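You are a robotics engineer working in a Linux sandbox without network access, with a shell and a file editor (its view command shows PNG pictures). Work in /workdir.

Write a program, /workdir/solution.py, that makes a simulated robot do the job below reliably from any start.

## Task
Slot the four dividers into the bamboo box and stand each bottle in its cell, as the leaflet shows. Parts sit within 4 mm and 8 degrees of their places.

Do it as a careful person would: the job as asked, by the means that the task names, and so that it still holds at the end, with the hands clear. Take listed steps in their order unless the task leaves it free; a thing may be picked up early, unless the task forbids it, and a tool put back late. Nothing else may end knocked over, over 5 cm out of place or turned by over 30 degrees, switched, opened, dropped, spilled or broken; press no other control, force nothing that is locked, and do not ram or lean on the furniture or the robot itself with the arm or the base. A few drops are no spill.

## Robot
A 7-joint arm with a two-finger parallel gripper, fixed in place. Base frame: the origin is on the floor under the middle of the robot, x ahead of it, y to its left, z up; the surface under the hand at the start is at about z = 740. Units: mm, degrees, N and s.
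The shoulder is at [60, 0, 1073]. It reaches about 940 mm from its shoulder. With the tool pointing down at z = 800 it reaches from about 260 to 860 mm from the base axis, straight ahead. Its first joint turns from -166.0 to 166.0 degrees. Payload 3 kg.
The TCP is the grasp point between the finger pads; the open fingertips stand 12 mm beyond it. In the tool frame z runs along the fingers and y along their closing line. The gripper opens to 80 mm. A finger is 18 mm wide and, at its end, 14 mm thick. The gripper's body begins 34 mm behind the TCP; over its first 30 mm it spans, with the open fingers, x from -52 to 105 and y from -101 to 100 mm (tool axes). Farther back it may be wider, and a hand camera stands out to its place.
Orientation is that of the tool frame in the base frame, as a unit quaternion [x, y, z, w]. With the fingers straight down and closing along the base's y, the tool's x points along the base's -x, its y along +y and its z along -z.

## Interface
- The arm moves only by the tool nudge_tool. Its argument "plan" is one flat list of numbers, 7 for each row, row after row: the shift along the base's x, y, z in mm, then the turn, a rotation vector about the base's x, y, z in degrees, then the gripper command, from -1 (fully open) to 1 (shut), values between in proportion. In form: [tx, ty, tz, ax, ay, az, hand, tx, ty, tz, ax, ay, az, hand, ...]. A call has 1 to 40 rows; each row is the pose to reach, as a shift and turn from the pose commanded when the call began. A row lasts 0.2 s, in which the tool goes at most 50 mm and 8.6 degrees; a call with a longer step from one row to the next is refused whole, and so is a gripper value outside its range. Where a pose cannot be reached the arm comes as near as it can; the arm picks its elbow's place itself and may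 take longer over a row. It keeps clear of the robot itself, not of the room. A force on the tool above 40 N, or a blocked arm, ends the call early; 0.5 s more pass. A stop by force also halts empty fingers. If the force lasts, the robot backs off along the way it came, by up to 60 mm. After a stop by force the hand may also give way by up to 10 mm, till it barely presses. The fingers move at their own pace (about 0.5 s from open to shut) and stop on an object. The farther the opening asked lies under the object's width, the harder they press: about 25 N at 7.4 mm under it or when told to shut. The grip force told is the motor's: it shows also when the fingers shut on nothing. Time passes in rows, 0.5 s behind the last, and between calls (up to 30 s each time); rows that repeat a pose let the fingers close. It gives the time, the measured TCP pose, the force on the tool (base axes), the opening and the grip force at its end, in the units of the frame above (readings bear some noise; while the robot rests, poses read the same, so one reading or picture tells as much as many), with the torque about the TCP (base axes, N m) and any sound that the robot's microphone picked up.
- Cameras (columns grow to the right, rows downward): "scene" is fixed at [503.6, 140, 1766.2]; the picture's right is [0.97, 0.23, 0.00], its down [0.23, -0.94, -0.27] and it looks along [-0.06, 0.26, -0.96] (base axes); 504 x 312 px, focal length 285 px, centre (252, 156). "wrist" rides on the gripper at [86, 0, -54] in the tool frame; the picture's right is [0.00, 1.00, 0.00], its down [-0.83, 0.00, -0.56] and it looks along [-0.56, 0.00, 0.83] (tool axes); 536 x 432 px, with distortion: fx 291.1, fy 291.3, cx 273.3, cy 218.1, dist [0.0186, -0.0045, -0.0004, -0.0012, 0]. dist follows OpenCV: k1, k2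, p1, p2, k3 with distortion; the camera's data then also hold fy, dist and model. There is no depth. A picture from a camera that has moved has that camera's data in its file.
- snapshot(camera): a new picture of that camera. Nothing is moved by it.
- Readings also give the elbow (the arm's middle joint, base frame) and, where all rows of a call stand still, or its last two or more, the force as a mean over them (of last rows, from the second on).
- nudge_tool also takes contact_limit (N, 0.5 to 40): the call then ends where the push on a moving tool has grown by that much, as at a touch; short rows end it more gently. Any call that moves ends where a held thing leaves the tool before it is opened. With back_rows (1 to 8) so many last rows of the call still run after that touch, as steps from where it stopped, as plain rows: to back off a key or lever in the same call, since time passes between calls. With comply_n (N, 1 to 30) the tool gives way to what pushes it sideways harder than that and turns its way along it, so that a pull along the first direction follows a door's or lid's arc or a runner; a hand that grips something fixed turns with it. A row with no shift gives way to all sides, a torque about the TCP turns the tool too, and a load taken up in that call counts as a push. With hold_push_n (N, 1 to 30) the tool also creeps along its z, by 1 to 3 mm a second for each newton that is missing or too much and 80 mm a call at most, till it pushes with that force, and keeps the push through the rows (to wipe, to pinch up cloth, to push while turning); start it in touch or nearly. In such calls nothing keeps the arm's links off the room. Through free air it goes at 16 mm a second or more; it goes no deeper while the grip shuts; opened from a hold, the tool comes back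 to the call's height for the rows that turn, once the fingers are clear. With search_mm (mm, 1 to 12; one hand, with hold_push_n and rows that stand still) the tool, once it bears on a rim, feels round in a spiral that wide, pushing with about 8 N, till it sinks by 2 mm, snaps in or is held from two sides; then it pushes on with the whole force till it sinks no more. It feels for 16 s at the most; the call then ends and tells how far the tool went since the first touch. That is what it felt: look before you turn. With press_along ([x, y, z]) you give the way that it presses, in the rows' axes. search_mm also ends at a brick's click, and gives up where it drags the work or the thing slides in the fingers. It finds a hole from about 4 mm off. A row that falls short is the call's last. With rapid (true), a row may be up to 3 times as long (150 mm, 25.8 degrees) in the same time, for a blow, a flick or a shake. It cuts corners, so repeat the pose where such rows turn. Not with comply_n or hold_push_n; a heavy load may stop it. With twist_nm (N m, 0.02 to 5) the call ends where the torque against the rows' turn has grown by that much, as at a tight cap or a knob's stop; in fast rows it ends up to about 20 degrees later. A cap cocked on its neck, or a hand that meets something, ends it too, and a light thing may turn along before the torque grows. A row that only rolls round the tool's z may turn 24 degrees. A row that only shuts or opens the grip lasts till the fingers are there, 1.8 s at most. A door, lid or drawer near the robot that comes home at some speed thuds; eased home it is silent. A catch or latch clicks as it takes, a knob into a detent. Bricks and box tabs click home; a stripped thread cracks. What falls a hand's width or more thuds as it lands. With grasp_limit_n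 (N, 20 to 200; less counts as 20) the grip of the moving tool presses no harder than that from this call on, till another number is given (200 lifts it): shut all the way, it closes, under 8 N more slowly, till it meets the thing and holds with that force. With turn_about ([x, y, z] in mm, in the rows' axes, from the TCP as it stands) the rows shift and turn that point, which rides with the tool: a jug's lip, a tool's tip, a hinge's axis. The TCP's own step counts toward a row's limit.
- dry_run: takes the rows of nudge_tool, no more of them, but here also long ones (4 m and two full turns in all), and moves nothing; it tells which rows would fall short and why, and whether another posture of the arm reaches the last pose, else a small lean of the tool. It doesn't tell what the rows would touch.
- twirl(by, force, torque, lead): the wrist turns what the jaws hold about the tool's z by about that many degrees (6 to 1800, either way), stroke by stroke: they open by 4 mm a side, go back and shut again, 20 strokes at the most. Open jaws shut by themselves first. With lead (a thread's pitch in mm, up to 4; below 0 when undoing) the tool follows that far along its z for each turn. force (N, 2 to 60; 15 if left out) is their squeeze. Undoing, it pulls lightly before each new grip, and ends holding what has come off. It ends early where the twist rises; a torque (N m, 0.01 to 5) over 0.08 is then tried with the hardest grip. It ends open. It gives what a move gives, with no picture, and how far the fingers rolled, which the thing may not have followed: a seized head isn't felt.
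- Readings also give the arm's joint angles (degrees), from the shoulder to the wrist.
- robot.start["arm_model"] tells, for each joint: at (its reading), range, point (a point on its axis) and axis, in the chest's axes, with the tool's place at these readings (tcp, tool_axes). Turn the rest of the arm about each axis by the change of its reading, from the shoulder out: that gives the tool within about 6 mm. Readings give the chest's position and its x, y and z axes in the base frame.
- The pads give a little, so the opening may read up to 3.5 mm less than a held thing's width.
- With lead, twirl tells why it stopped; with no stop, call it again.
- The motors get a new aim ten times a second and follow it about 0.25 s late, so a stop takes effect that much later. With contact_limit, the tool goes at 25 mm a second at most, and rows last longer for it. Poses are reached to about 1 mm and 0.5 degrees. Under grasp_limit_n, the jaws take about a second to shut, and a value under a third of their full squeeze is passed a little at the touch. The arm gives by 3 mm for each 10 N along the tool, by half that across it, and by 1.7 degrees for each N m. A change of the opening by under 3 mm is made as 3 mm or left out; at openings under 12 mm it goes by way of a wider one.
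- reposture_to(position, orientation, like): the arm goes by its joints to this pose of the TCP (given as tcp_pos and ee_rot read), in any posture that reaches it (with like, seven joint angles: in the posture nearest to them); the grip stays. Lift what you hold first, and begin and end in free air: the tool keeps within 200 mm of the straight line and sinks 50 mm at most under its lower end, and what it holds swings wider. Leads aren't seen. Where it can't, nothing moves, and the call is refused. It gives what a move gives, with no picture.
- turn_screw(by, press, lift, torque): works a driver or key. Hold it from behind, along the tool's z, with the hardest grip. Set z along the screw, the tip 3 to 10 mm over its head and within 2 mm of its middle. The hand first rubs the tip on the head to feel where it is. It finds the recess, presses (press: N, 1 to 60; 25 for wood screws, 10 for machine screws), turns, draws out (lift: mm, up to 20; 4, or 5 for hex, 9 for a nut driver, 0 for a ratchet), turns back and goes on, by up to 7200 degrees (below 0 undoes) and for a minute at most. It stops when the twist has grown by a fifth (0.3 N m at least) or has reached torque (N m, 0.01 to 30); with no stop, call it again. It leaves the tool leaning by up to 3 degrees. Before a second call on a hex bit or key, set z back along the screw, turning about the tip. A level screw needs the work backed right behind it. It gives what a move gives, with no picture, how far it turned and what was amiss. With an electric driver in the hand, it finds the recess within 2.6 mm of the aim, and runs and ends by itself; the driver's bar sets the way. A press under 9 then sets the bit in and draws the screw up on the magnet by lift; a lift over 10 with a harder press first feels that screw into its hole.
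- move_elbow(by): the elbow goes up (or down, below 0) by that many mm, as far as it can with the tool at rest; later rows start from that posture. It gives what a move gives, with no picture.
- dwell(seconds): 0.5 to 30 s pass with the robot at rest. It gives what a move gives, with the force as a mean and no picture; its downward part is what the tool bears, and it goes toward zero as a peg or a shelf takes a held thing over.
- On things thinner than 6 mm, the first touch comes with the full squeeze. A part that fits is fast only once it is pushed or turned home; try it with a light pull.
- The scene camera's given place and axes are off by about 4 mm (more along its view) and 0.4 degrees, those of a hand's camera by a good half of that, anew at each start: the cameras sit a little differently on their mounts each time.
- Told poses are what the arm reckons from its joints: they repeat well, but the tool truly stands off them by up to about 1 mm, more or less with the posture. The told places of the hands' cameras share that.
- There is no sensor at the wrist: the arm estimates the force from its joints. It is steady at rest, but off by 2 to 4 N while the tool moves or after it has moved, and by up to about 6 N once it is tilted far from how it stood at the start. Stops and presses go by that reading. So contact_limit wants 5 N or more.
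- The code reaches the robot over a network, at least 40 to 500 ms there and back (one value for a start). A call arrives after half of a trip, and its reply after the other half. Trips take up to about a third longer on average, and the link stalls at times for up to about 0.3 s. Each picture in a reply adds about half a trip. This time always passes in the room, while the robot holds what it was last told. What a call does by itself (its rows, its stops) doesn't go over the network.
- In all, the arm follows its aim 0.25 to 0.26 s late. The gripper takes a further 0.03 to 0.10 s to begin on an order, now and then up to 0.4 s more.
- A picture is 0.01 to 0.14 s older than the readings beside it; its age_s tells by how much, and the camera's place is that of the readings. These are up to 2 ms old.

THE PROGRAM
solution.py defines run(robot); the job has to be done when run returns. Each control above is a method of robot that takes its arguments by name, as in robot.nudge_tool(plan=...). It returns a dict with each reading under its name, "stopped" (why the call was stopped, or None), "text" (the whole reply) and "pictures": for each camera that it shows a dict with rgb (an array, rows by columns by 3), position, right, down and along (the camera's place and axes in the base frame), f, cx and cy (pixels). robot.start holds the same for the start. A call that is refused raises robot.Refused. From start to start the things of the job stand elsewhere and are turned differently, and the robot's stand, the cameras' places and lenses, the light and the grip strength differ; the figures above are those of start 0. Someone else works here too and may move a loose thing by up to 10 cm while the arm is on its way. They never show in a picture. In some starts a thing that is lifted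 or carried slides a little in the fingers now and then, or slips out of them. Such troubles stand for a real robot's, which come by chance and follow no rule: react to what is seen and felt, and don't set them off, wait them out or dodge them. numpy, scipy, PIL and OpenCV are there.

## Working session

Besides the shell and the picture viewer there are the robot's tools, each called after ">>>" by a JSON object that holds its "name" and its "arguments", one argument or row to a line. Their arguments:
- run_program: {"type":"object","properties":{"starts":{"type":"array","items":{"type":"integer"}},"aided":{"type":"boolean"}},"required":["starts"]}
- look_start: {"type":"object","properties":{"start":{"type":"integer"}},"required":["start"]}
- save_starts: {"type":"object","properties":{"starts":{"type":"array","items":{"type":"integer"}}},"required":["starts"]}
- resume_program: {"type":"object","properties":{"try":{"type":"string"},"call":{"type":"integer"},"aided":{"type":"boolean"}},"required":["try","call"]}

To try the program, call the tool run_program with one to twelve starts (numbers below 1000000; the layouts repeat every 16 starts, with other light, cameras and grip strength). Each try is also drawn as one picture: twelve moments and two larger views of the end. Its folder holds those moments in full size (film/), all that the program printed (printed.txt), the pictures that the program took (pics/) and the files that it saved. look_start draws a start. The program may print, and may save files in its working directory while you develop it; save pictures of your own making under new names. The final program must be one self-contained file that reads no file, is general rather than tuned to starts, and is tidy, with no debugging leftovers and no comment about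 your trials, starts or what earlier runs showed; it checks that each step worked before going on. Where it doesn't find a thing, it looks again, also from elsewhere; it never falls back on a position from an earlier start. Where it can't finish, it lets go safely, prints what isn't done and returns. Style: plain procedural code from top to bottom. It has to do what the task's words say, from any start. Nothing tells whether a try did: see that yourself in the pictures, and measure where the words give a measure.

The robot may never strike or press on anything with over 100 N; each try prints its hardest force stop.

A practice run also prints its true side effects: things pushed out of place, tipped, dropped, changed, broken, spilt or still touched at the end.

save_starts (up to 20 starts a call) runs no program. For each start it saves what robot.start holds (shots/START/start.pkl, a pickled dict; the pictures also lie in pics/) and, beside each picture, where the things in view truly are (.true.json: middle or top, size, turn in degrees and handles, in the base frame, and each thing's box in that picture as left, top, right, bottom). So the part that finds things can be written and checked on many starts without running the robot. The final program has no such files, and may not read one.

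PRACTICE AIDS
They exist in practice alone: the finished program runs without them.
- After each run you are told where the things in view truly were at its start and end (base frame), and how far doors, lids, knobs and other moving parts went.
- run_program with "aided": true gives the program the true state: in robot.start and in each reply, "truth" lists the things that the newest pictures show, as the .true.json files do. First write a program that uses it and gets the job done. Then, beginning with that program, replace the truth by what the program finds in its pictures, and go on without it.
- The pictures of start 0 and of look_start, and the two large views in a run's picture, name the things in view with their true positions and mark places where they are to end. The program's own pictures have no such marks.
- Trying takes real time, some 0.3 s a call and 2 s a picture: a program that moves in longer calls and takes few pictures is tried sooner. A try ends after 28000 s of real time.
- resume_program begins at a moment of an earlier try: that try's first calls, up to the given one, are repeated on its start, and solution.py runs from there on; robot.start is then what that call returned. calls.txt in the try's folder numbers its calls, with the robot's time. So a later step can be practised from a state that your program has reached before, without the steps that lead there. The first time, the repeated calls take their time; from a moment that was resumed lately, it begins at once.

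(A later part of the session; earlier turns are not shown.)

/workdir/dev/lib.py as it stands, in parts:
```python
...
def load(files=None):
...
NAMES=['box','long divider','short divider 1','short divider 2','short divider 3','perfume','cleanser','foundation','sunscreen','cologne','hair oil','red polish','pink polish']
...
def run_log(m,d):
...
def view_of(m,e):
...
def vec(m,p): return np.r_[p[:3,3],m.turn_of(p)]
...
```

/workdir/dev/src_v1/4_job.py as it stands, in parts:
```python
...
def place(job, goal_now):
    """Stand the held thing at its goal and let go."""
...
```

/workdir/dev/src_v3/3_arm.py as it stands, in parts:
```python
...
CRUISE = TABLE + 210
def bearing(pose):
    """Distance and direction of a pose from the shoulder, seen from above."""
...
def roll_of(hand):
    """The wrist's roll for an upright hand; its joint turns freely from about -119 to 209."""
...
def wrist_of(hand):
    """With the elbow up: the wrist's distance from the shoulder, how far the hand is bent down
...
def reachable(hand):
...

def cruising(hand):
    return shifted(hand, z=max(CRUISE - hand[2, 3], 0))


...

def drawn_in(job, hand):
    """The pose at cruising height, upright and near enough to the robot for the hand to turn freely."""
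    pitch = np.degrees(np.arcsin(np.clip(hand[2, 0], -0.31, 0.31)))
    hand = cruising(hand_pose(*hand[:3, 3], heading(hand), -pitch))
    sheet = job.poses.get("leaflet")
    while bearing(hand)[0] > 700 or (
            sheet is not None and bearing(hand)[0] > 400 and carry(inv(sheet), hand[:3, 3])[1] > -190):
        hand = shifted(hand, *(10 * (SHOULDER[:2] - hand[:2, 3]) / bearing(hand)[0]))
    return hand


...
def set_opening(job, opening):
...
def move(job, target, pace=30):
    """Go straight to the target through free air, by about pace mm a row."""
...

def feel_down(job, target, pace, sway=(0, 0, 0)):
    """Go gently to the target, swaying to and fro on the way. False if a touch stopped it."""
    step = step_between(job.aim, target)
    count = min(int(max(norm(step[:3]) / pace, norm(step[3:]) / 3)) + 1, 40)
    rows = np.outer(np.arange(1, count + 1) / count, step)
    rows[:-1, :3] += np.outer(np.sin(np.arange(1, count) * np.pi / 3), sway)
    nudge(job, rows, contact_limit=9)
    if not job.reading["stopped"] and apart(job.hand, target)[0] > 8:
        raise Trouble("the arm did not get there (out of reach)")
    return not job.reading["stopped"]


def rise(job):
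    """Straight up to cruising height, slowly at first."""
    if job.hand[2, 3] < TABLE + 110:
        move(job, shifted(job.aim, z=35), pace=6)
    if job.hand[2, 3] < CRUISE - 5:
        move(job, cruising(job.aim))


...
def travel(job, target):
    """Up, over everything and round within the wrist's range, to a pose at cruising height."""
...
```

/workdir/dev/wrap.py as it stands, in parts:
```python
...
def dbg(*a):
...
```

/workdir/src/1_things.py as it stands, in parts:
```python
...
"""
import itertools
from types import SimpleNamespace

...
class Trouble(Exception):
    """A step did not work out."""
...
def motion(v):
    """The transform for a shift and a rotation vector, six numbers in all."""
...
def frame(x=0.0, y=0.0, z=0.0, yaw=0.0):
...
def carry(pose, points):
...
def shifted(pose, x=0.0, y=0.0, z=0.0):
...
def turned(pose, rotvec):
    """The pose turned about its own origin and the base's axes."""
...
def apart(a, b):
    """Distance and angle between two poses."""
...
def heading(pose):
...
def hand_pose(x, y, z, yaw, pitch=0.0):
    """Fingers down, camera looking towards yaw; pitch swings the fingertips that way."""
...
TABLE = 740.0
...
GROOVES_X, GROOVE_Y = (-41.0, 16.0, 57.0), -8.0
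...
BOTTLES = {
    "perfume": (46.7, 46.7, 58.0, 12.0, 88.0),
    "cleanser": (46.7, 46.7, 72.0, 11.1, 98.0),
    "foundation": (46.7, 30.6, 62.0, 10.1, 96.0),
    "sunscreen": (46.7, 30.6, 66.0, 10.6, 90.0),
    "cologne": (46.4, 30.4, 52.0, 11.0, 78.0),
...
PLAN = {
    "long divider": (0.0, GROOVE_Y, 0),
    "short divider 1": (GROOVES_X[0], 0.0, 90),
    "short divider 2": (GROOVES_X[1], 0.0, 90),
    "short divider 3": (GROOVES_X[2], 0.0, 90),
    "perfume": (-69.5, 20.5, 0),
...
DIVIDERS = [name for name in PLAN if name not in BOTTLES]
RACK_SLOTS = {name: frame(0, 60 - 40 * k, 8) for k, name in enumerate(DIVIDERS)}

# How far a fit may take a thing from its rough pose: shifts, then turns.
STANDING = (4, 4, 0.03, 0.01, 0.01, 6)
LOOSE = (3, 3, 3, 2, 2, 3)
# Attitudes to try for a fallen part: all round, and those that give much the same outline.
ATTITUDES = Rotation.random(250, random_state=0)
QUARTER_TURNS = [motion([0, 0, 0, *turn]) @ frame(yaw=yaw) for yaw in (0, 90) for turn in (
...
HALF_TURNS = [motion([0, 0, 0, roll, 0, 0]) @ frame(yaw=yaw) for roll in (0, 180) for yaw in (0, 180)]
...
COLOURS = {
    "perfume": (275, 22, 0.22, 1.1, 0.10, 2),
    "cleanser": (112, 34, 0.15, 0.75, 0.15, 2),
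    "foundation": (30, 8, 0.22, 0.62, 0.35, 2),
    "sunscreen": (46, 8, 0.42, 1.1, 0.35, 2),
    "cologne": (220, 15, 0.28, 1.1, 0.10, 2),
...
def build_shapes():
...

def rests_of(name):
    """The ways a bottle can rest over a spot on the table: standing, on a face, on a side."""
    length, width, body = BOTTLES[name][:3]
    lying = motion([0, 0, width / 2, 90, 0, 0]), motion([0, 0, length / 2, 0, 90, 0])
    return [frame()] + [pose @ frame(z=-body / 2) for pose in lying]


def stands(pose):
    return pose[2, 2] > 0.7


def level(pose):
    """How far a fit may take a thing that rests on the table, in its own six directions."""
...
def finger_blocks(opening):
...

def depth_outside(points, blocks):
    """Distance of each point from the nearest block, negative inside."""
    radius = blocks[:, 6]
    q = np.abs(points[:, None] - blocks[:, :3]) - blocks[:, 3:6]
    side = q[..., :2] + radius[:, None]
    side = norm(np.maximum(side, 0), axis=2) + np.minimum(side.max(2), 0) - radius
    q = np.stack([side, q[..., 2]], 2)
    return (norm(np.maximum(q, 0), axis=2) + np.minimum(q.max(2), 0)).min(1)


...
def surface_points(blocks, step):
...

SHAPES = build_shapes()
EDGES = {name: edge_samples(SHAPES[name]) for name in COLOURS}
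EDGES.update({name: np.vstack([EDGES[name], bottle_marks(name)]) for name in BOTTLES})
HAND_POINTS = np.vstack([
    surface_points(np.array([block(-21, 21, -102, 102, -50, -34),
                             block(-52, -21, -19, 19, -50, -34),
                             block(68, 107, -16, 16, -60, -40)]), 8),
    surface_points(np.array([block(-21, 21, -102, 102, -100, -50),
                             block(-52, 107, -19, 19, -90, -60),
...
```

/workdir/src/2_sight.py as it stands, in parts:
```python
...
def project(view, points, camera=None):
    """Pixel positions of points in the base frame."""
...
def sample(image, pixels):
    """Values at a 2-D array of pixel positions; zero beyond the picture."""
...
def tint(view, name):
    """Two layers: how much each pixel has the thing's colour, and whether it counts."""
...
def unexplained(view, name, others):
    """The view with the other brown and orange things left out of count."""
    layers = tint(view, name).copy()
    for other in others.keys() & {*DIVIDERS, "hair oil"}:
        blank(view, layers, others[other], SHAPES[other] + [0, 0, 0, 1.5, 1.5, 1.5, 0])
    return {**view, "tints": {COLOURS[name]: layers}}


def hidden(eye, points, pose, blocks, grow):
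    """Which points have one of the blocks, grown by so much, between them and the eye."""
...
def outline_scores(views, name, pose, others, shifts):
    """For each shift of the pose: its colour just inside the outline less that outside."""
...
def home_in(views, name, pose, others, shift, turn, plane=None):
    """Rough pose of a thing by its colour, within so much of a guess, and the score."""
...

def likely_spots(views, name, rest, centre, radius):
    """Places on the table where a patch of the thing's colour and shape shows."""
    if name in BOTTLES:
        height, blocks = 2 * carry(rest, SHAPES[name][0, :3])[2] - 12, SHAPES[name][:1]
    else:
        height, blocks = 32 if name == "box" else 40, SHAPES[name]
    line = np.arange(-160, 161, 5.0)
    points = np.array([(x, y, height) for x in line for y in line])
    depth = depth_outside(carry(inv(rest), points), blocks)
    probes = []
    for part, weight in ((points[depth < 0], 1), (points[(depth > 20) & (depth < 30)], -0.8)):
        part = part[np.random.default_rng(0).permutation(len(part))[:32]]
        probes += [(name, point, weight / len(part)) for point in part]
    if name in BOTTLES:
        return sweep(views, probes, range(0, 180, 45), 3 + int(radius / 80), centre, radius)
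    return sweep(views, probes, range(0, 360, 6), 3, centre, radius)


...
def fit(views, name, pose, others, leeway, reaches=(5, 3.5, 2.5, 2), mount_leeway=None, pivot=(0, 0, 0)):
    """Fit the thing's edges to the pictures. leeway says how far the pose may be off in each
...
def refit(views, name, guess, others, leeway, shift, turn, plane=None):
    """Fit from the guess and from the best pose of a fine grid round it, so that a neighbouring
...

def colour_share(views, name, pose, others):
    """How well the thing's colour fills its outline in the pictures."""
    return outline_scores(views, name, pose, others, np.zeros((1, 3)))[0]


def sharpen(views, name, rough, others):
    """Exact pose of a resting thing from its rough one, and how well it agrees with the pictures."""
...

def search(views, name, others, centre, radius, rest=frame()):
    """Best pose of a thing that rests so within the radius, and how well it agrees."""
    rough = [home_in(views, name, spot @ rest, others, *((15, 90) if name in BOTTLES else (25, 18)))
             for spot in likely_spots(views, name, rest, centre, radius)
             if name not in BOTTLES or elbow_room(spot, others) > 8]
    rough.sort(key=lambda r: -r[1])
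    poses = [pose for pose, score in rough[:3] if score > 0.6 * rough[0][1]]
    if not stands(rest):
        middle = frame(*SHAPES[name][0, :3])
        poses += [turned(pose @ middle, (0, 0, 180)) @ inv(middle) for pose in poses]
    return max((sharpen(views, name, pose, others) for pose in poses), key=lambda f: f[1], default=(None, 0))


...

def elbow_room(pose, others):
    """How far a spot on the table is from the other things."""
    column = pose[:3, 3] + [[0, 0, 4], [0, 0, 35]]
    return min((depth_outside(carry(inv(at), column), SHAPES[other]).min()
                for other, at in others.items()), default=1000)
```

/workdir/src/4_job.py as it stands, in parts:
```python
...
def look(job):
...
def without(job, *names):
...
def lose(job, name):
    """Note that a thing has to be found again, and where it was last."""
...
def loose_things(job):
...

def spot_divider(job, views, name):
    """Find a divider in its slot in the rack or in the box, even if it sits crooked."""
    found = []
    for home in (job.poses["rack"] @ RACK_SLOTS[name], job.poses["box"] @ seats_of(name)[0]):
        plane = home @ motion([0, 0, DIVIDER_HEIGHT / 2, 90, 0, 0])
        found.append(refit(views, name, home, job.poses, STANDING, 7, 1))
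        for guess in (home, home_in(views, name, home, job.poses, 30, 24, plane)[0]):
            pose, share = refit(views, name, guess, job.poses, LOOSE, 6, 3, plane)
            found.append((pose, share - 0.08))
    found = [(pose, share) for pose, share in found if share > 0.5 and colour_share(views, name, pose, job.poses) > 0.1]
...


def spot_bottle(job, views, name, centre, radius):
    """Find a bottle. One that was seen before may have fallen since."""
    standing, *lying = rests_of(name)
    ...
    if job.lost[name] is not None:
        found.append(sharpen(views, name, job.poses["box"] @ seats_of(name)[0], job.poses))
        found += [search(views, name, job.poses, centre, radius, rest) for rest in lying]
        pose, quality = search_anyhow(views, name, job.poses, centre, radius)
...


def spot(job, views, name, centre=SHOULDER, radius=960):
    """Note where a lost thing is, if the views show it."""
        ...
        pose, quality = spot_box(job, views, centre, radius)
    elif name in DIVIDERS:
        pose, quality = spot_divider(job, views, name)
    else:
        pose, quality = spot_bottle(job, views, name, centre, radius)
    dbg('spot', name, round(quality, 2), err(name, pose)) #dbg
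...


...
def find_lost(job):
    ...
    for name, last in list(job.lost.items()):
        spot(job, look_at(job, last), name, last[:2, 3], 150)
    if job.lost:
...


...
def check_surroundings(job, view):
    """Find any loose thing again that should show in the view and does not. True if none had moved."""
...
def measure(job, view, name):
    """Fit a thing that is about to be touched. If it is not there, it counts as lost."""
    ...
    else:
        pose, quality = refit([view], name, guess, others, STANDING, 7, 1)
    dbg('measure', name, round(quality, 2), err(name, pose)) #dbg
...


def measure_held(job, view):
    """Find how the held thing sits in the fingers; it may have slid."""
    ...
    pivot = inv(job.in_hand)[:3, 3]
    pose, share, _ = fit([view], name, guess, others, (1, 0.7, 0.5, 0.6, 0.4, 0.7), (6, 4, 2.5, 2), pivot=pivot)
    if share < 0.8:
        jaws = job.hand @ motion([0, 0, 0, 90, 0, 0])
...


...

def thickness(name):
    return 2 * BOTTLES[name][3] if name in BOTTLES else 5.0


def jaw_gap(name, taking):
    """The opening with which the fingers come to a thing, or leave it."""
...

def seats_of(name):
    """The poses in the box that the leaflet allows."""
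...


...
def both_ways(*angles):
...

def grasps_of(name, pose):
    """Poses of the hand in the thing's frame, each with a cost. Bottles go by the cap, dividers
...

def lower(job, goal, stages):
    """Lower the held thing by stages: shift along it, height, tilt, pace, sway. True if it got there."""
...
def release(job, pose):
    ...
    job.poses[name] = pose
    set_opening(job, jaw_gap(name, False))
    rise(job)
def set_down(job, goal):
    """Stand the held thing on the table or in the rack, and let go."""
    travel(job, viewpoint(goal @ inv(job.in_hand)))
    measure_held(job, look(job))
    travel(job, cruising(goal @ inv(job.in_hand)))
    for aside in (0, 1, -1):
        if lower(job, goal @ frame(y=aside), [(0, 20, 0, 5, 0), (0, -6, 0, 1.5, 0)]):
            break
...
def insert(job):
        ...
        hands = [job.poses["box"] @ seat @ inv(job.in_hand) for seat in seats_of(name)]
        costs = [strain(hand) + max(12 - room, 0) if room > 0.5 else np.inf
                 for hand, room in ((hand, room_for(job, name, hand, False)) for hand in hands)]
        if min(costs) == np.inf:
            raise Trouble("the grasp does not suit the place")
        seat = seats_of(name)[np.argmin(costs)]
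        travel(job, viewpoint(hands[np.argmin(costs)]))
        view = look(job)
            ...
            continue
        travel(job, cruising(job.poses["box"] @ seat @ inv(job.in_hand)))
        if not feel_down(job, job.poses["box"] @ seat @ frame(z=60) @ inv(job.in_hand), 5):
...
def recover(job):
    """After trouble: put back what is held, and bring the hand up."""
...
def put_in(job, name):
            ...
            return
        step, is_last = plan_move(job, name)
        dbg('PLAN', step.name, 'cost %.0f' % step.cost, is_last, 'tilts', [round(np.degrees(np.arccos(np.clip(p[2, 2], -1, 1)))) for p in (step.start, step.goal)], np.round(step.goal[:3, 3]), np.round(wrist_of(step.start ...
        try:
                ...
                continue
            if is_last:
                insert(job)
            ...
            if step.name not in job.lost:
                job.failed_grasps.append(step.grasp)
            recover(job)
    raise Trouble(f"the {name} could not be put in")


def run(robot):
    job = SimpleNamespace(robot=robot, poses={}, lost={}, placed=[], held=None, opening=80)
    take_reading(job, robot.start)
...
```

```bash
cd /workdir; python3 - <<'EOF'
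def sub(p, pairs):
    s=open(p).read()
    for a,b in pairs:
        if isinstance(a,tuple):
            i=s.index(a[0]); j=s.index(a[1],i) if a[1] else len(s); s=s[:i]+b+s[j:]
        else:
            assert s.count(a)>=1,(p,a); s=s.replace(a,b)
    open(p,'w').write(s)
import inspect
open('dev/ed.py','w').write('''def sub(p, pairs):
    p='/workdir/src/'+p; s=open(p).read()
    for a,b in pairs:
        if isinstance(a,tuple):
            i=s.index(a[0]); j=s.index(a[1],i) if a[1] else len(s); s=s[:i]+b+s[j:]
        else:
            assert s.count(a)>=1,(p,a); s=s.replace(a,b)
    open(p,'w').write(s)
''')
sub('src/1_things.py',[
('import itertools\n','import functools\nimport itertools\n'),
('''RACK_SLOTS = {name: frame(0, 60 - 40 * k, 8) for k, name in enumerate(DIVIDERS)}
''','''RACK_SLOTS = {name: frame(0, 60 - 40 * k, 8) for k, name in enumerate(DIVIDERS)}
MIDDLES = {name: frame(z=(BOTTLES[name][2] if name in BOTTLES else DIVIDER_HEIGHT) / 2) for name in PLAN}
'''),
(('def rests_of(name):','def stands('),'''def resting(name, turn):
    """The part turned about its middle, and set on the floor of its frame."""
    pose = turn @ inv(MIDDLES[name])
    return shifted(pose, z=-carry(pose, SKINS[name])[:, 2].min())


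def laid(name, pose):
    """The nearest pose in which the part lies flat on the table."""
    rests = [resting(name, motion([0, 0, 0, 90, 0, 0]) @ frame(yaw=yaw))
             for yaw in range(0, 360, 90 if name in BOTTLES else 180)]
    rest = max(rests, key=lambda rest: rest[2, :3] @ pose[2, :3])
    return frame(*(pose @ MIDDLES[name])[:2, 3], TABLE, heading(pose @ inv(rest))) @ rest


'''),
('''SHAPES = build_shapes()
''','''@functools.cache
def finger_points(opening):
    return surface_points(finger_blocks(opening), 5)


SHAPES = build_shapes()
SKINS = {name: surface_points(SHAPES[name], 12) for name in PLAN}
'''),
])
sub('src/2_sight.py',[
('''    """The view with the other brown and orange things left out of count."""
    layers = tint(view, name).copy()
    for other in others.keys() & {*DIVIDERS, "hair oil"}:
''','''    """The view's tint, with the leaflet and the other brown things left out of count."""
    layers = tint(view, name).copy()
    for other in others.keys() & {"leaflet", "hair oil", *DIVIDERS}:
'''),
('''    return {**view, "tints": {COLOURS[name]: layers}}
''','''    return layers
'''),
('''def likely_spots(views, name, rest, centre, radius):''','''def likely_spots(views, name, centre, radius):'''),
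('''        height, blocks = 2 * carry(rest, SHAPES[name][0, :3])[2] - 12, SHAPES[name][:1]''','''        height, blocks = BOTTLES[name][2] - 12, SHAPES[name][:1]'''),
('''depth_outside(carry(inv(rest), points), blocks)''','''depth_outside(points, blocks)'''),
('''def colour_share(''','''def notch_vote(views, name, pose, others):
    """How much a divider's notches, where that pose has them, stand out from the wood on either side."""
    notches, foot = (GROOVES_X, 26) if name == "long divider" else ([GROOVE_Y], 2)
    vote = 0
    for view, x in itertools.product(views, notches):
        eye = view["camera"][:3, 3]
        facing = carry(inv(pose), eye)[1] / norm(eye - pose[:3, 3])
        points = carry(pose, [[(x + dx, 2.5 * np.sign(facing), foot + z) for z in range(0, 19, 3)] for dx in (0, -7, 7)])
        shows = sample(tint(view, name), project(view, points))[..., 1].min(0) > 0.9
        for other, at in others.items():
            shows &= ~hidden(eye, points[0], at, SHAPES[other], 0.5)
        rgb = sample(view["rgb"], project(view, points))
        contrast = norm(rgb[1:] - rgb[0], axis=2).min(0) / (0.1 + rgb.mean((0, 2)))
        vote += np.minimum(contrast, 0.5)[shows].sum() * min(abs(facing) / 0.3, 1)
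    return vote


def colour_share('''),
(('def search(views','def elbow_room('),'''def search(views, name, others, centre, radius):
    """Best pose of a thing that stands on the table within the radius, and how well it agrees."""
    rough = [home_in(views, name, spot, others, *((15, 90) if name in BOTTLES else (25, 18)))
             for spot in likely_spots(views, name, centre, radius)
             if name not in BOTTLES or elbow_room(spot, others) > 8]
    rough.sort(key=lambda r: -r[1])
    found = [sharpen(views, name, pose, others) for pose, score in rough[:3] if score > 0.6 * rough[0][1]]
    return max(found, key=lambda f: f[1], default=(None, 0))


def colour_peaks(views, name, others, centre, radius, count):
    """Points over the table where the views agree on the part's colour."""
    line = np.arange(-radius, radius, 8.0)
    points = np.stack(np.meshgrid(centre[0] + line, centre[1] + line, TABLE + np.arange(3, 130, 8.0)), -1)
    sums = sum(sample(unexplained(view, name, others), project(view, points.reshape(len(line), -1, 3))) for view in views)
    filled = gaussian_filter((sums[..., 0] / np.maximum(sums[..., 1], 2)).reshape(points.shape[:3]) ** 2, 1.4)
    peaks = []
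    for _ in range(count):
        peaks.append(points.reshape(-1, 3)[filled.argmax()])
        filled[norm(points - peaks[-1], axis=-1) < 50] = 0
    return peaks


def search_anyhow(views, name, others, centre, radius):
    """Best pose of a fallen part at any height and in any attitude, and how well it agrees."""
    middle = MIDDLES[name]
    grid = np.array(list(itertools.product((-2, -1, 0, 1, 2), repeat=3)))

    def best_of(poses, step):
        scores = [outline_scores(views, name, pose @ inv(middle), others, step * grid) for pose in poses]
        found = [(shifted(pose, *step * grid[s.argmax()]), s.max()) for pose, s in zip(poses, scores)]
        return sorted(found, key=lambda f: -f[1])

    rough = []
    for peak in colour_peaks(views, name, others, centre, radius, 2 if name in BOTTLES else 4):
        rough += best_of([motion([*peak, *turn]) for turn in ATTITUDES], 7)[:3]
    found = []
    for pose, _ in sorted(rough, key=lambda f: -f[1])[:4 if name in BOTTLES else 8]:
        for turn, step in ((10, 6), (10, 3), (5, 3), (3, 1.5)):
            pose = best_of([turned(pose, turn * way) for way in grid if abs(way).max() < 2], step)[0][0]
        for alike in QUARTER_TURNS if name in BOTTLES else HALF_TURNS:
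            at, share, _ = fit(views, name, pose @ alike @ inv(middle), others, (4, 4, 4, 6, 6, 6),
                               (7, 5, 3.5, 2.5, 2), pivot=middle[:3, 3])
            if min(gaps(carry(at, SKINS[name]), others).values()) > -7:
                found.append((at, share * colour_share(views, name, at, others)))
    return max(found, key=lambda f: f[1], default=(None, 0))


def gaps(points, others):
    """The least distance between the points and the table, and each thing near them."""
    result = {"table": points[:, 2].min() - TABLE}
    for name, pose in others.items():
        local, blocks = carry(inv(pose), points), SHAPES[name]
        low, high = (blocks[:, :3] - blocks[:, 3:6]).min(0), (blocks[:, :3] + blocks[:, 3:6]).max(0)
        near = local[((local > low - 20) & (local < high + 20)).all(1)]
        if len(near):
            result[name] = depth_outside(near, blocks).min()
    return result


'''),
])
sub('src/1_things.py',[('ATTITUDES = Rotation.random(250, random_state=0)','ATTITUDES = Rotation.random(250, random_state=0).as_rotvec(degrees=True)')])
sub('src/3_arm.py',[
(('def cruising(hand):','def drawn_in('),'''def cruising(job, hand):
    return shifted(hand, z=max(job.cruise - hand[2, 3], 0))


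def viewpoint(job, hand):
    """The pose at cruising height, drawn back along the fingers if the arm reaches there."""
    back = cruising(job, hand @ frame(z=max((job.cruise - hand[2, 3]) / hand[2, 2], -210)))
    return back if reachable(back) else cruising(job, hand)


'''),
('hand = cruising(hand_pose(','hand = cruising(job, hand_pose('),
('''    if job.hand[2, 3] < CRUISE - 5:
        move(job, cruising(job.aim))''','''    if job.hand[2, 3] < job.cruise - 5:
        move(job, cruising(job, job.aim))'''),
('''    if not job.reading["stopped"] and apart(job.hand, target)[0] > 8:
        raise Trouble("the arm did not get there (out of reach)")
    return not job.reading["stopped"]
''','''    short = apart(job.hand, target)[0]
    if not job.reading["stopped"] and short > 8:
        raise Trouble("the arm did not get there (out of reach)")
    return not job.reading["stopped"] or short < slack
'''),
('''def feel_down(job, target, pace, sway=(0, 0, 0)):
    """Go gently to the target, swaying to and fro on the way. False if a touch stopped it."""''','''def feel_down(job, target, pace, sway=(0, 0, 0), slack=0):
    """Go gently to the target, swaying to and fro on the way. False if a touch stopped it farther off than slack."""'''),
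])
sub('src/4_job.py',[
(('def spot_divider(','def spot(job'),'''def spot_fallen(job, views, name, centre, radius):
    """Find a part that may lie anyhow. A divider's notches tell which way round it is."""
    pose, quality = search_anyhow(views, name, job.poses, centre, radius)
    if quality < 0.4:
        return None, 0
    if name in DIVIDERS:
        flips = [pose @ MIDDLES[name] @ turn @ inv(MIDDLES[name]) for turn in HALF_TURNS]
        pose = max(flips, key=lambda at: notch_vote(views, name, at, job.poses) - apart(at, job.lost[name])[1] / 180)
        pose = fit(views, name, pose, job.poses, LOOSE)[0]
    distance, angle = apart(laid(name, pose) @ MIDDLES[name], pose @ MIDDLES[name])
    return laid(name, pose) if distance < 3.5 and angle < 5 else pose, quality - 0.06


def spot_part(job, views, name, centre, radius):
    """Find a bottle or a divider. One that was seen before may have fallen since, even into its place."""
    found = [search(views, name, job.poses, centre, radius)] if name in BOTTLES else []
    if job.lost[name] is not None:
        homes = [job.poses["box"] @ seats_of(name)[0]] + [job.poses["rack"] @ RACK_SLOTS[name]] * 0
        found += [sharpen(views, name, home, job.poses) for home in homes]
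        found.append(spot_fallen(job, views, name, centre, radius))
    dbg('candidates', [round(float(f[1]), 2) for f in found]) #dbg
    return max(found, key=lambda f: f[1])


'''.replace('''        homes = [job.poses["box"] @ seats_of(name)[0]] + [job.poses["rack"] @ RACK_SLOTS[name]] * 0
        found += [sharpen(views, name, home, job.poses) for home in homes]
''','''        found.append(sharpen(views, name, job.poses["box"] @ seats_of(name)[0], job.poses))
''')),
('''    elif name in DIVIDERS:
        pose, quality = spot_divider(job, views, name)
    else:
        pose, quality = spot_bottle(job, views, name, centre, radius)''','''    else:
        pose, quality = spot_part(job, views, name, centre, radius)'''),
('name, last[:2, 3], 150)','name, last[:2, 3], 280 if name in DIVIDERS else 170)'),
('''        pose, quality = refit([view], name, guess, others, STANDING, 7, 1)''','''        pose, quality = refit([view], name, guess, others, level(guess), 7, 1)'''),
('''    pose, share, _ = fit([view], name, guess, others, (1, 0.7, 0.5, 0.6, 0.4, 0.7), (6, 4, 2.5, 2), pivot=pivot)
''','''    leeway = (1, 0.7, 0.5, 0.6, 0.4, 0.7) if job.grasp.for_box else (2, 2, 2, 2, 2, 2)
    pose, share, _ = fit([view], name, guess, others, leeway, (6, 4, 2.5, 2), pivot=pivot)
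'''),
(('def thickness(name):','def seats_of('),''),
(('def grasps_of(name, pose):','def lower('),'''def make_grasp(pose, width, play, cost, for_box=False, dip=0):
    """A pose of the hand in a part's frame. The jaws grip that width and come to it with so much play.
    By dip the fingertips may come nearer than usual to what the part lies on."""
    return SimpleNamespace(pose=pose, width=width, gap=width + play, cost=cost, for_box=for_box, dip=dip)


def bottle_grasps(name):
    """Into the box by the cap, from above; a fallen bottle also by the cap from the side, or by its body."""
    length, width, body, cap, height = BOTTLES[name]
    grasps = []
    for yaw in range(0, 360, 10):
        grasps += [make_grasp(hand_pose(0, 0, height - 9, yaw, pitch), 2 * cap, 22, 0, True)
                   for pitch in (0, *both_ways(10, 20, 28, 36, 44, 52))]
        grasps += [make_grasp(hand_pose(0, 0, height - 12, yaw, pitch) @ frame(z=-4.5), 2 * cap, 22, 3)
                   for pitch in both_ways(40, 46, 52, 65, 78, 90, 100)]
    for yaw, z in itertools.product(range(0, 360, 90), (12, body / 2, body - 12)):
        across, deep = (length, width) if yaw % 180 else (width, length)
        grasps += [make_grasp(hand_pose(0, 0, z, yaw, pitch) @ frame(z=min(12 - deep / 2, -4.5)), across, 14, 8)
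                   for pitch in both_ways(*range(45, 181, 15))]
    return grasps


def divider_grasps(name):
    """Into the box by the top edge, clear of the notches and best so that the camera looks down on one end.
    To be turned over, a divider is taken by a corner; one that lies flat, across its two edges."""
    if name == "long divider":
        end, between = 99, -12
        spots = (36, 180, 0), (-23, 0, 0), (-2, 180, 3), (-2, 0, 3), (36, 0, 5), (-23, 180, 5), (76, 180, 6), (-60, 0, 5)
    else:
        end, between = 50, 8
        spots = (-25, 180, 0), (9, 180, 1.5), (25, 180, 4), (9, 0, 0), (25, 0, 3), (-25, 0, 5)
    grasps = [make_grasp(hand_pose(x, 0, DIVIDER_HEIGHT - 7, yaw, pitch), 5, 18, cost, True)
              for x, yaw, cost in spots for pitch in (0, *both_ways(8, 15, 22, 30))]
    grasps += [make_grasp(hand_pose(x, 0, z, yaw, pitch), 5, 14, 6) for x in both_ways(end - 10)
               for z in (9, DIVIDER_HEIGHT - 9) for yaw in (0, 180) for pitch in range(0, 360, 9)]
    for side, x, yaw, pitch, (depth, cost) in itertools.product(
            (90, -90), (between, *both_ways(end - 13, end - 28)), (0, 180), (0, *both_ways(12, 24, 32, 39, 45)), ((1, 10), (5, 6))):
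        tips = hand_pose(x, 0, 9 * abs(np.sin(np.radians(pitch))) - 2.5 - depth, yaw, pitch)
        grasps.append(make_grasp(MIDDLES[name] @ motion([0, 0, 0, side, 0, 0]) @ tips @ frame(z=-12),
                                 DIVIDER_HEIGHT, 10, cost, dip=4.5))
    return grasps


@functools.cache
def grasps_of(name):
    """The grasps in which only the fingers meet the part."""
    return [grasp for grasp in (bottle_grasps(name) if name in BOTTLES else divider_grasps(name))
            if depth_outside(carry(grasp.pose, HAND_POINTS), SHAPES[name]).min() > 6]


def parting_gap(grasp):
    """The opening with which the fingers leave a part."""
    return max(grasp.width + 7, 14)


def strain(job, hand):
    """How awkward a pose is for the arm; infinite where it is out of reach."""
    if hand[2, 2] > -0.35 or not all(reachable(pose) for pose in (hand, cruising(job, hand))):
        return np.inf
    _, bend, roll = wrist_of(hand)
    lean = np.degrees(np.arccos(min(-hand[2, 2], 1)))
    return lean / 4 + max(lean - 55, 0) / 2 + roll / 300 + max(roll - 140, 0) / 5 + max(15 - bend, 0) / 2


def hand_gaps(job, name, grasp, hand, taking):
    """The hand's clearance from each other thing, where it takes a part or lets it go and on its way there."""
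    near, far = hand @ frame(z=-42 if taking else 0), viewpoint(job, hand)
    way = [hand] + [shifted(near, *share * (far - near)[:3, 3]) for share in (0, 0.3, 0.6, 1)]
    fingers = finger_points(grasp.gap if taking else parting_gap(grasp))
    points = [part for pose in way for part in (carry(pose, HAND_POINTS), carry(pose, fingers) + (0, 0, grasp.dip))]
    return gaps(np.vstack(points), without(job, name))


def crowding(name, room):
    """What it costs to have only so much room round the hand."""
    return max((12 if name in BOTTLES else 5.5) - room, 0) if room > 2 else np.inf


# ---------------------------------------------------------------- planning the moves

def station(job, name, pose, is_seat=False):
    """A pose in which a part rests, with what each grasp costs there. Crowding is added once it is checked."""
    costs = [grasp.cost / 2 + strain(job, pose @ grasp.pose) if grasp.for_box or not is_seat else np.inf
             for grasp in grasps_of(name)]
    return SimpleNamespace(pose=pose, is_seat=is_seat, costs=np.array(costs), checked=set())


def best_move(job, name, start, goals, ignore=()):
    """The best grasp and goal, with the hand clear at both ends. The cost is infinite if there is none."""
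    while goals:
        totals = start.costs + [goal.costs for goal in goals]
        g, k = np.unravel_index(totals.argmin(), totals.shape)
        goal, grasp = goals[g], grasps_of(name)[k]
        if totals[g, k] == np.inf:
            break
        if k in start.checked and k in goal.checked:
            return SimpleNamespace(cost=totals[g, k], name=name, grasp=grasp, goal=goal.pose, is_last=goal.is_seat)
        stop = goal if k in start.checked else start
        room = hand_gaps(job, name, grasp, stop.pose @ grasp.pose, not stop.is_seat)
        stop.costs[k] += crowding(name, min(gap for other, gap in room.items() if other not in ignore))
        stop.checked.add(k)
    return SimpleNamespace(cost=np.inf)


def free_spots(job, name, hands=()):
    """Clear places amid the things, and so on the table, where a part is not in the hands' way."""
    others = without(job, name)
    bulky = {other: pose for other, pose in others.items() if other not in BOTTLES}
    hull = cv2.convexHull(np.array(job.known_table, np.float32))
    spots = [frame(x, y, TABLE) for x in range(-700, 900, 20) for y in range(-800, 800, 20)
             if cv2.pointPolygonTest(hull, (x, y), False) >= 0 and 380 < bearing(frame(x, y))[0] < 700
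             and all(norm(carry(hand, (0, 0, -50))[:2] - (x, y)) > 170 for hand in hands)]
    spots.sort(key=lambda spot: apart(spot, job.poses[name])[0] / 100
               - min(elbow_room(spot, others), elbow_room(spot, bulky) - 40, 100))
    chosen = []
    for spot in spots:
        if len(chosen) < 5 and elbow_room(spot, others) > 45 and all(apart(spot, c)[0] > 70 for c in chosen):
            chosen.append(spot)
    return chosen


def waypoints(job, name, hands=()):
    """Where a part can be set down, in tiers, each one more move from the box. A bottle: standing, then lying.
    A divider: upright in the rack, then on end in the rack, then flat on the table."""
    spots = [spot @ frame(yaw=yaw) for spot in free_spots(job, name, hands) for yaw in range(0, 360, 45)]
    flat = laid(name, job.poses[name])
    flat = inv(frame(*(flat @ MIDDLES[name])[:2, 3], TABLE)) @ flat
    lying = [spot @ flat for spot in spots if not stands(job.poses[name])
             and all(gap > 15 for other, gap in gaps(carry(spot @ flat, SKINS[name]), without(job, name)).items()
                     if other != "table")]
    if name in BOTTLES:
        return [spots, lying]
    slots = [job.poses["rack"] @ RACK_SLOTS[other] @ frame(yaw=yaw)
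             for other in DIVIDERS if other in (name, *job.placed) for yaw in (0, 180)]
    on_end = [slot @ resting(name, motion([0, 0, 0, 0, turn, 0])) for slot in slots for turn in (90, -90)]
    return [slots, on_end, lying]


def next_move(job, name, ignore=()):
    """The first move of the cheapest route from where a part is to its seat."""
    start = station(job, name, job.poses[name])
    start.costs += [4 * sum(apart(grasp.pose, failed.pose)[1] < 12 for failed in job.failed_grasps) for grasp in grasps_of(name)]
    goals = [station(job, name, job.poses["box"] @ seat, True) for seat in seats_of(name)]
    best = best_move(job, name, start, goals if stands(start.pose) else [], ignore)
    if best.cost < np.inf:
        return best
    for moves, tier in enumerate(waypoints(job, name), 1):
        if best.cost > 45 * moves:
            stops = [station(job, name, pose) for pose in tier]
            for stop in stops:
                stop.costs += 25 + best_move(job, name, stop, goals, ignore).cost
            best, goals = min(best, best_move(job, name, start, stops, ignore), key=lambda move: move.cost), stops
    return best


def plan_move(job, name):
    """The next move towards putting a part in. A bottle that is in the way is moved aside first."""
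    step = next_move(job, name)
    if step.cost < np.inf:
        return step
    movable = [other for other in loose_things(job) if other not in ("box", name)]
    step = next_move(job, name, movable)
    if step.cost < np.inf:
        hands = [pose @ step.grasp.pose for pose in (job.poses[name], step.goal)]
        near = sorted((gap, other) for hand in hands for other, gap in hand_gaps(job, name, step.grasp, hand, True).items()
                      if other in movable and gap < 12)
        for _, other in near if near and near[0][0] <= 2 else []:
            goals = [station(job, other, pose) for tier in waypoints(job, other, hands) for pose in tier]
            aside = best_move(job, other, station(job, other, job.poses[other]), goals)
            if aside.cost < np.inf:
                return aside
        if not near or near[0][0] > 2:
            return step
    raise Trouble(f"no grasp serves for the {name}")


# ---------------------------------------------------------------- picking and placing

def pick(job, name, grasp):
    """Take the thing and lift it. False if things have turned out to stand otherwise than planned."""
    planned = job.poses[name]
    dbg('grasp', name, vec(grasp.pose), grasp.width, 'roll', round(roll_of(planned @ grasp.pose))) #dbg
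    job.opening = 80
    travel(job, viewpoint(job, planned @ grasp.pose))
    view = look(job)
    if not (measure(job, view, name) and check_surroundings(job, view)):
        return False
    hand = job.poses[name] @ grasp.pose
    room = min(hand_gaps(job, name, grasp, hand, True).values())
    if apart(job.poses[name], planned)[1] > 15 or not reachable(hand) or room < 1:
        return False
    job.opening = grasp.gap
    if not feel_down(job, hand @ frame(z=-42), 5):
        raise Trouble("the hand met something on its way down")
    if not measure(job, look(job), name) or apart(job.poses[name] @ grasp.pose, hand)[1] > 15:
        return False
    hand = job.poses[name] @ grasp.pose
    if not (feel_down(job, hand @ frame(z=-28), 4) and feel_down(job, hand, 5, slack=grasp.dip)):
        raise Trouble("the fingers met something")
    job.grasp, job.in_hand, job.origin = grasp, inv(job.hand) @ job.poses[name], job.poses[name]
    set_opening(job, 0)
    dbg('shut', job.reading['width'], job.reading['gripper_force'], job.reading['force']) #dbg
    if not -3.5 < job.reading["width"] - grasp.width < 3:
        set_opening(job, grasp.gap)
        lose(job, name)
        return False
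    job.held, job.held_width = name, job.reading["width"]
    rise(job)
    return True


'''),
('set_opening(job, jaw_gap(name, False))','set_opening(job, parting_gap(job.grasp))'),
('''    travel(job, viewpoint(goal @ inv(job.in_hand)))
    measure_held(job, look(job))
    travel(job, cruising(goal @ inv(job.in_hand)))
    for aside in (0, 1, -1):
''','''    travel(job, viewpoint(job, goal @ inv(job.in_hand)))
    measure_held(job, look(job))
    travel(job, cruising(job, goal @ inv(job.in_hand)))
    for aside in (0, *both_ways(0.9, 1.8, 2.7, 3.6)):
'''),
('''        costs = [strain(hand) + max(12 - room, 0) if room > 0.5 else np.inf
                 for hand, room in ((hand, room_for(job, name, hand, False)) for hand in hands)]
''','''        costs = [strain(job, hand) + crowding(name, 1.5 + min(hand_gaps(job, name, job.grasp, hand, False).values()))
                 for hand in hands]
'''),
('viewpoint(hands[np','viewpoint(job, hands[np'),
('cruising(job.poses["box"]','cruising(job, job.poses["box"]'),
('''        step, is_last = plan_move(job, name)
''','''        job.cruise = CRUISE + (100 if name == "long divider" and not stands(job.poses[name]) else 0)
        step = plan_move(job, name)
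'''),
(("        dbg('PLAN'","        try:"),'''        dbg('PLAN', step.name, 'cost %.0f' % step.cost, step.is_last, 'ups', job.poses[step.name][2, :3].round(1), step.goal[2, :3].round(1), np.round(step.goal[:3, 3]), 'w', step.grasp.width, [np.r_[np.degrees(np.arccos(-h[2, 2] * 0.99999)), wrist_of(h)].round().astype(int).tolist() for h in (job.poses[step.name] @ step.grasp.pose, step.goal @ step.grasp.pose)]) #dbg
'''),
('if is_last:','if step.is_last:'),
('''                job.failed_grasps.append(step.grasp)
            recover(job)
''','''                job.failed_grasps.append(step.grasp)
            recover(job)
            lose(job, step.name)
'''),
('held=None, opening=80)','held=None, opening=80, cruise=CRUISE)'),
])
EOF
python3 dev/build.py; cd dev; cat > t23.py <<'EOF'
from lib import *
m=load()
def J(L,k): e=L[k]; return m.SimpleNamespace(poses=dict(e['poses']),placed=list(e['placed']),held=None,lost={},failed_grasps=[],cruise=m.CRUISE,known_table=[p[:2,3] for p in L[6]['poses'].values()])
def chain(job,name,verbose=True):
    out=[]
    for i in range(9):
        t=time.time(); job.cruise=m.CRUISE+(100 if name=='long divider' and not m.stands(job.poses[name]) else 0)
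        try: s=m.plan_move(job,name)
        except m.Trouble as e: out.append(f'    FAIL {e} t={time.time()-t:.0f}'); return False,out
        P=job.poses[s.name]
        out.append(f'    {s.name} c={s.cost:.0f} {P[2,:3].round(1)+0}>{s.goal[2,:3].round(1)+0} w={s.grasp.width:.0f} '+str([np.r_[np.degrees(np.arccos(-h[2, 2] * 0.99999)), m.wrist_of(h)].round().astype(int).tolist() for h in (P @ s.grasp.pose, s.goal @ s.grasp.pose)])+f' t={time.time()-t:.0f}')
        job.poses[s.name]=s.goal
        if s.is_last: return True,out
    return False,out
if __name__=='__main__':
  for a in sys.argv[1:]:
    r,ks,name=a.split(':'); name=[n for n in NAMES if n.startswith(name)][0]
    L=run_log(m,r); ks=[int(k) for k in ks.split(',')]; V=[view_of(m,L[k]) for k in ks]; job=J(L,ks[-1]); job.poses.pop(name,None); job.lost={name:np.eye(4)}
    t=time.time(); m.spot(job,V,name,L[ks[-1]]['truth'][name]['centre'][:2],170); print(a,job.poses[name][:3,3].round(),round(time.time()-t))
    print('\n'.join(chain(job,name)[1]))
EOF
python3 -c "
from lib import *
m=load(); print({n:len(m.grasps_of(n)) for n in m.PLAN})"; python3 t23.py 021_start37:79,80:hair 021_start39:76,77:red 021_start37:36,37:perf
```

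```text
1521 lines
{'long divider': 473, 'short divider 1': 554, 'short divider 2': 554, 'short divider 3': 554, 'perfume': 1076, 'cleanser': 1056, 'foundation': 1090, 'sunscreen': 1098, 'cologne': 1122, 'hair oil': 1134, 'red polish': 1156, 'pink polish': 1156}
021_start37:79,80:hair [807. 280. 763.] 8
    hair oil c=92 [1. 0. 0.]>[1. 0. 0.] w=30 [[15, 705, 42, 44], [15, 524, 15, 17]] t=15
    hair oil c=51 [1. 0. 0.]>[0. 0. 1.] w=17 [[38, 699, 72, 20], [52, 687, 66, 116]] t=5
    hair oil c=0 [0. 0. 1.]>[0. 0. 1.] w=17 [[0, 505, 32, 7], [0, 537, 36, 42]] t=0
021_start39:76,77:red [553. 506. 755.] 6
    red polish c=106 [-1.  0.  0.]>[-1.  0.  0.] w=30 [[0, 645, 45, 9], [0, 483, 23, 115]] t=18
    red polish c=64 [-1.  0.  0.]>[0. 0. 1.] w=14 [[44, 591, 47, 111], [46, 544, 63, 116]] t=6
    red polish c=4 [0. 0. 1.]>[0. 0. 1.] w=14 [[0, 397, 21, 3], [0, 453, 27, 90]] t=1
021_start37:36,37:perf [698. 395. 763.] 7
    perfume c=90 [-1.  0.  0.]>[-1.  0.  0.] w=47 [[0, 640, 45, 126], [0, 460, 22, 45]] t=16
    perfume c=51 [-1.  0.  0.]>[0. 0. 1.] w=24 [[38, 518, 30, 40], [52, 712, 61, 118]] t=5
    perfume c=0 [0. 0. 1.]>[0. 0. 1.] w=24 [[0, 523, 34, 17], [0, 600, 44, 16]] t=0
```

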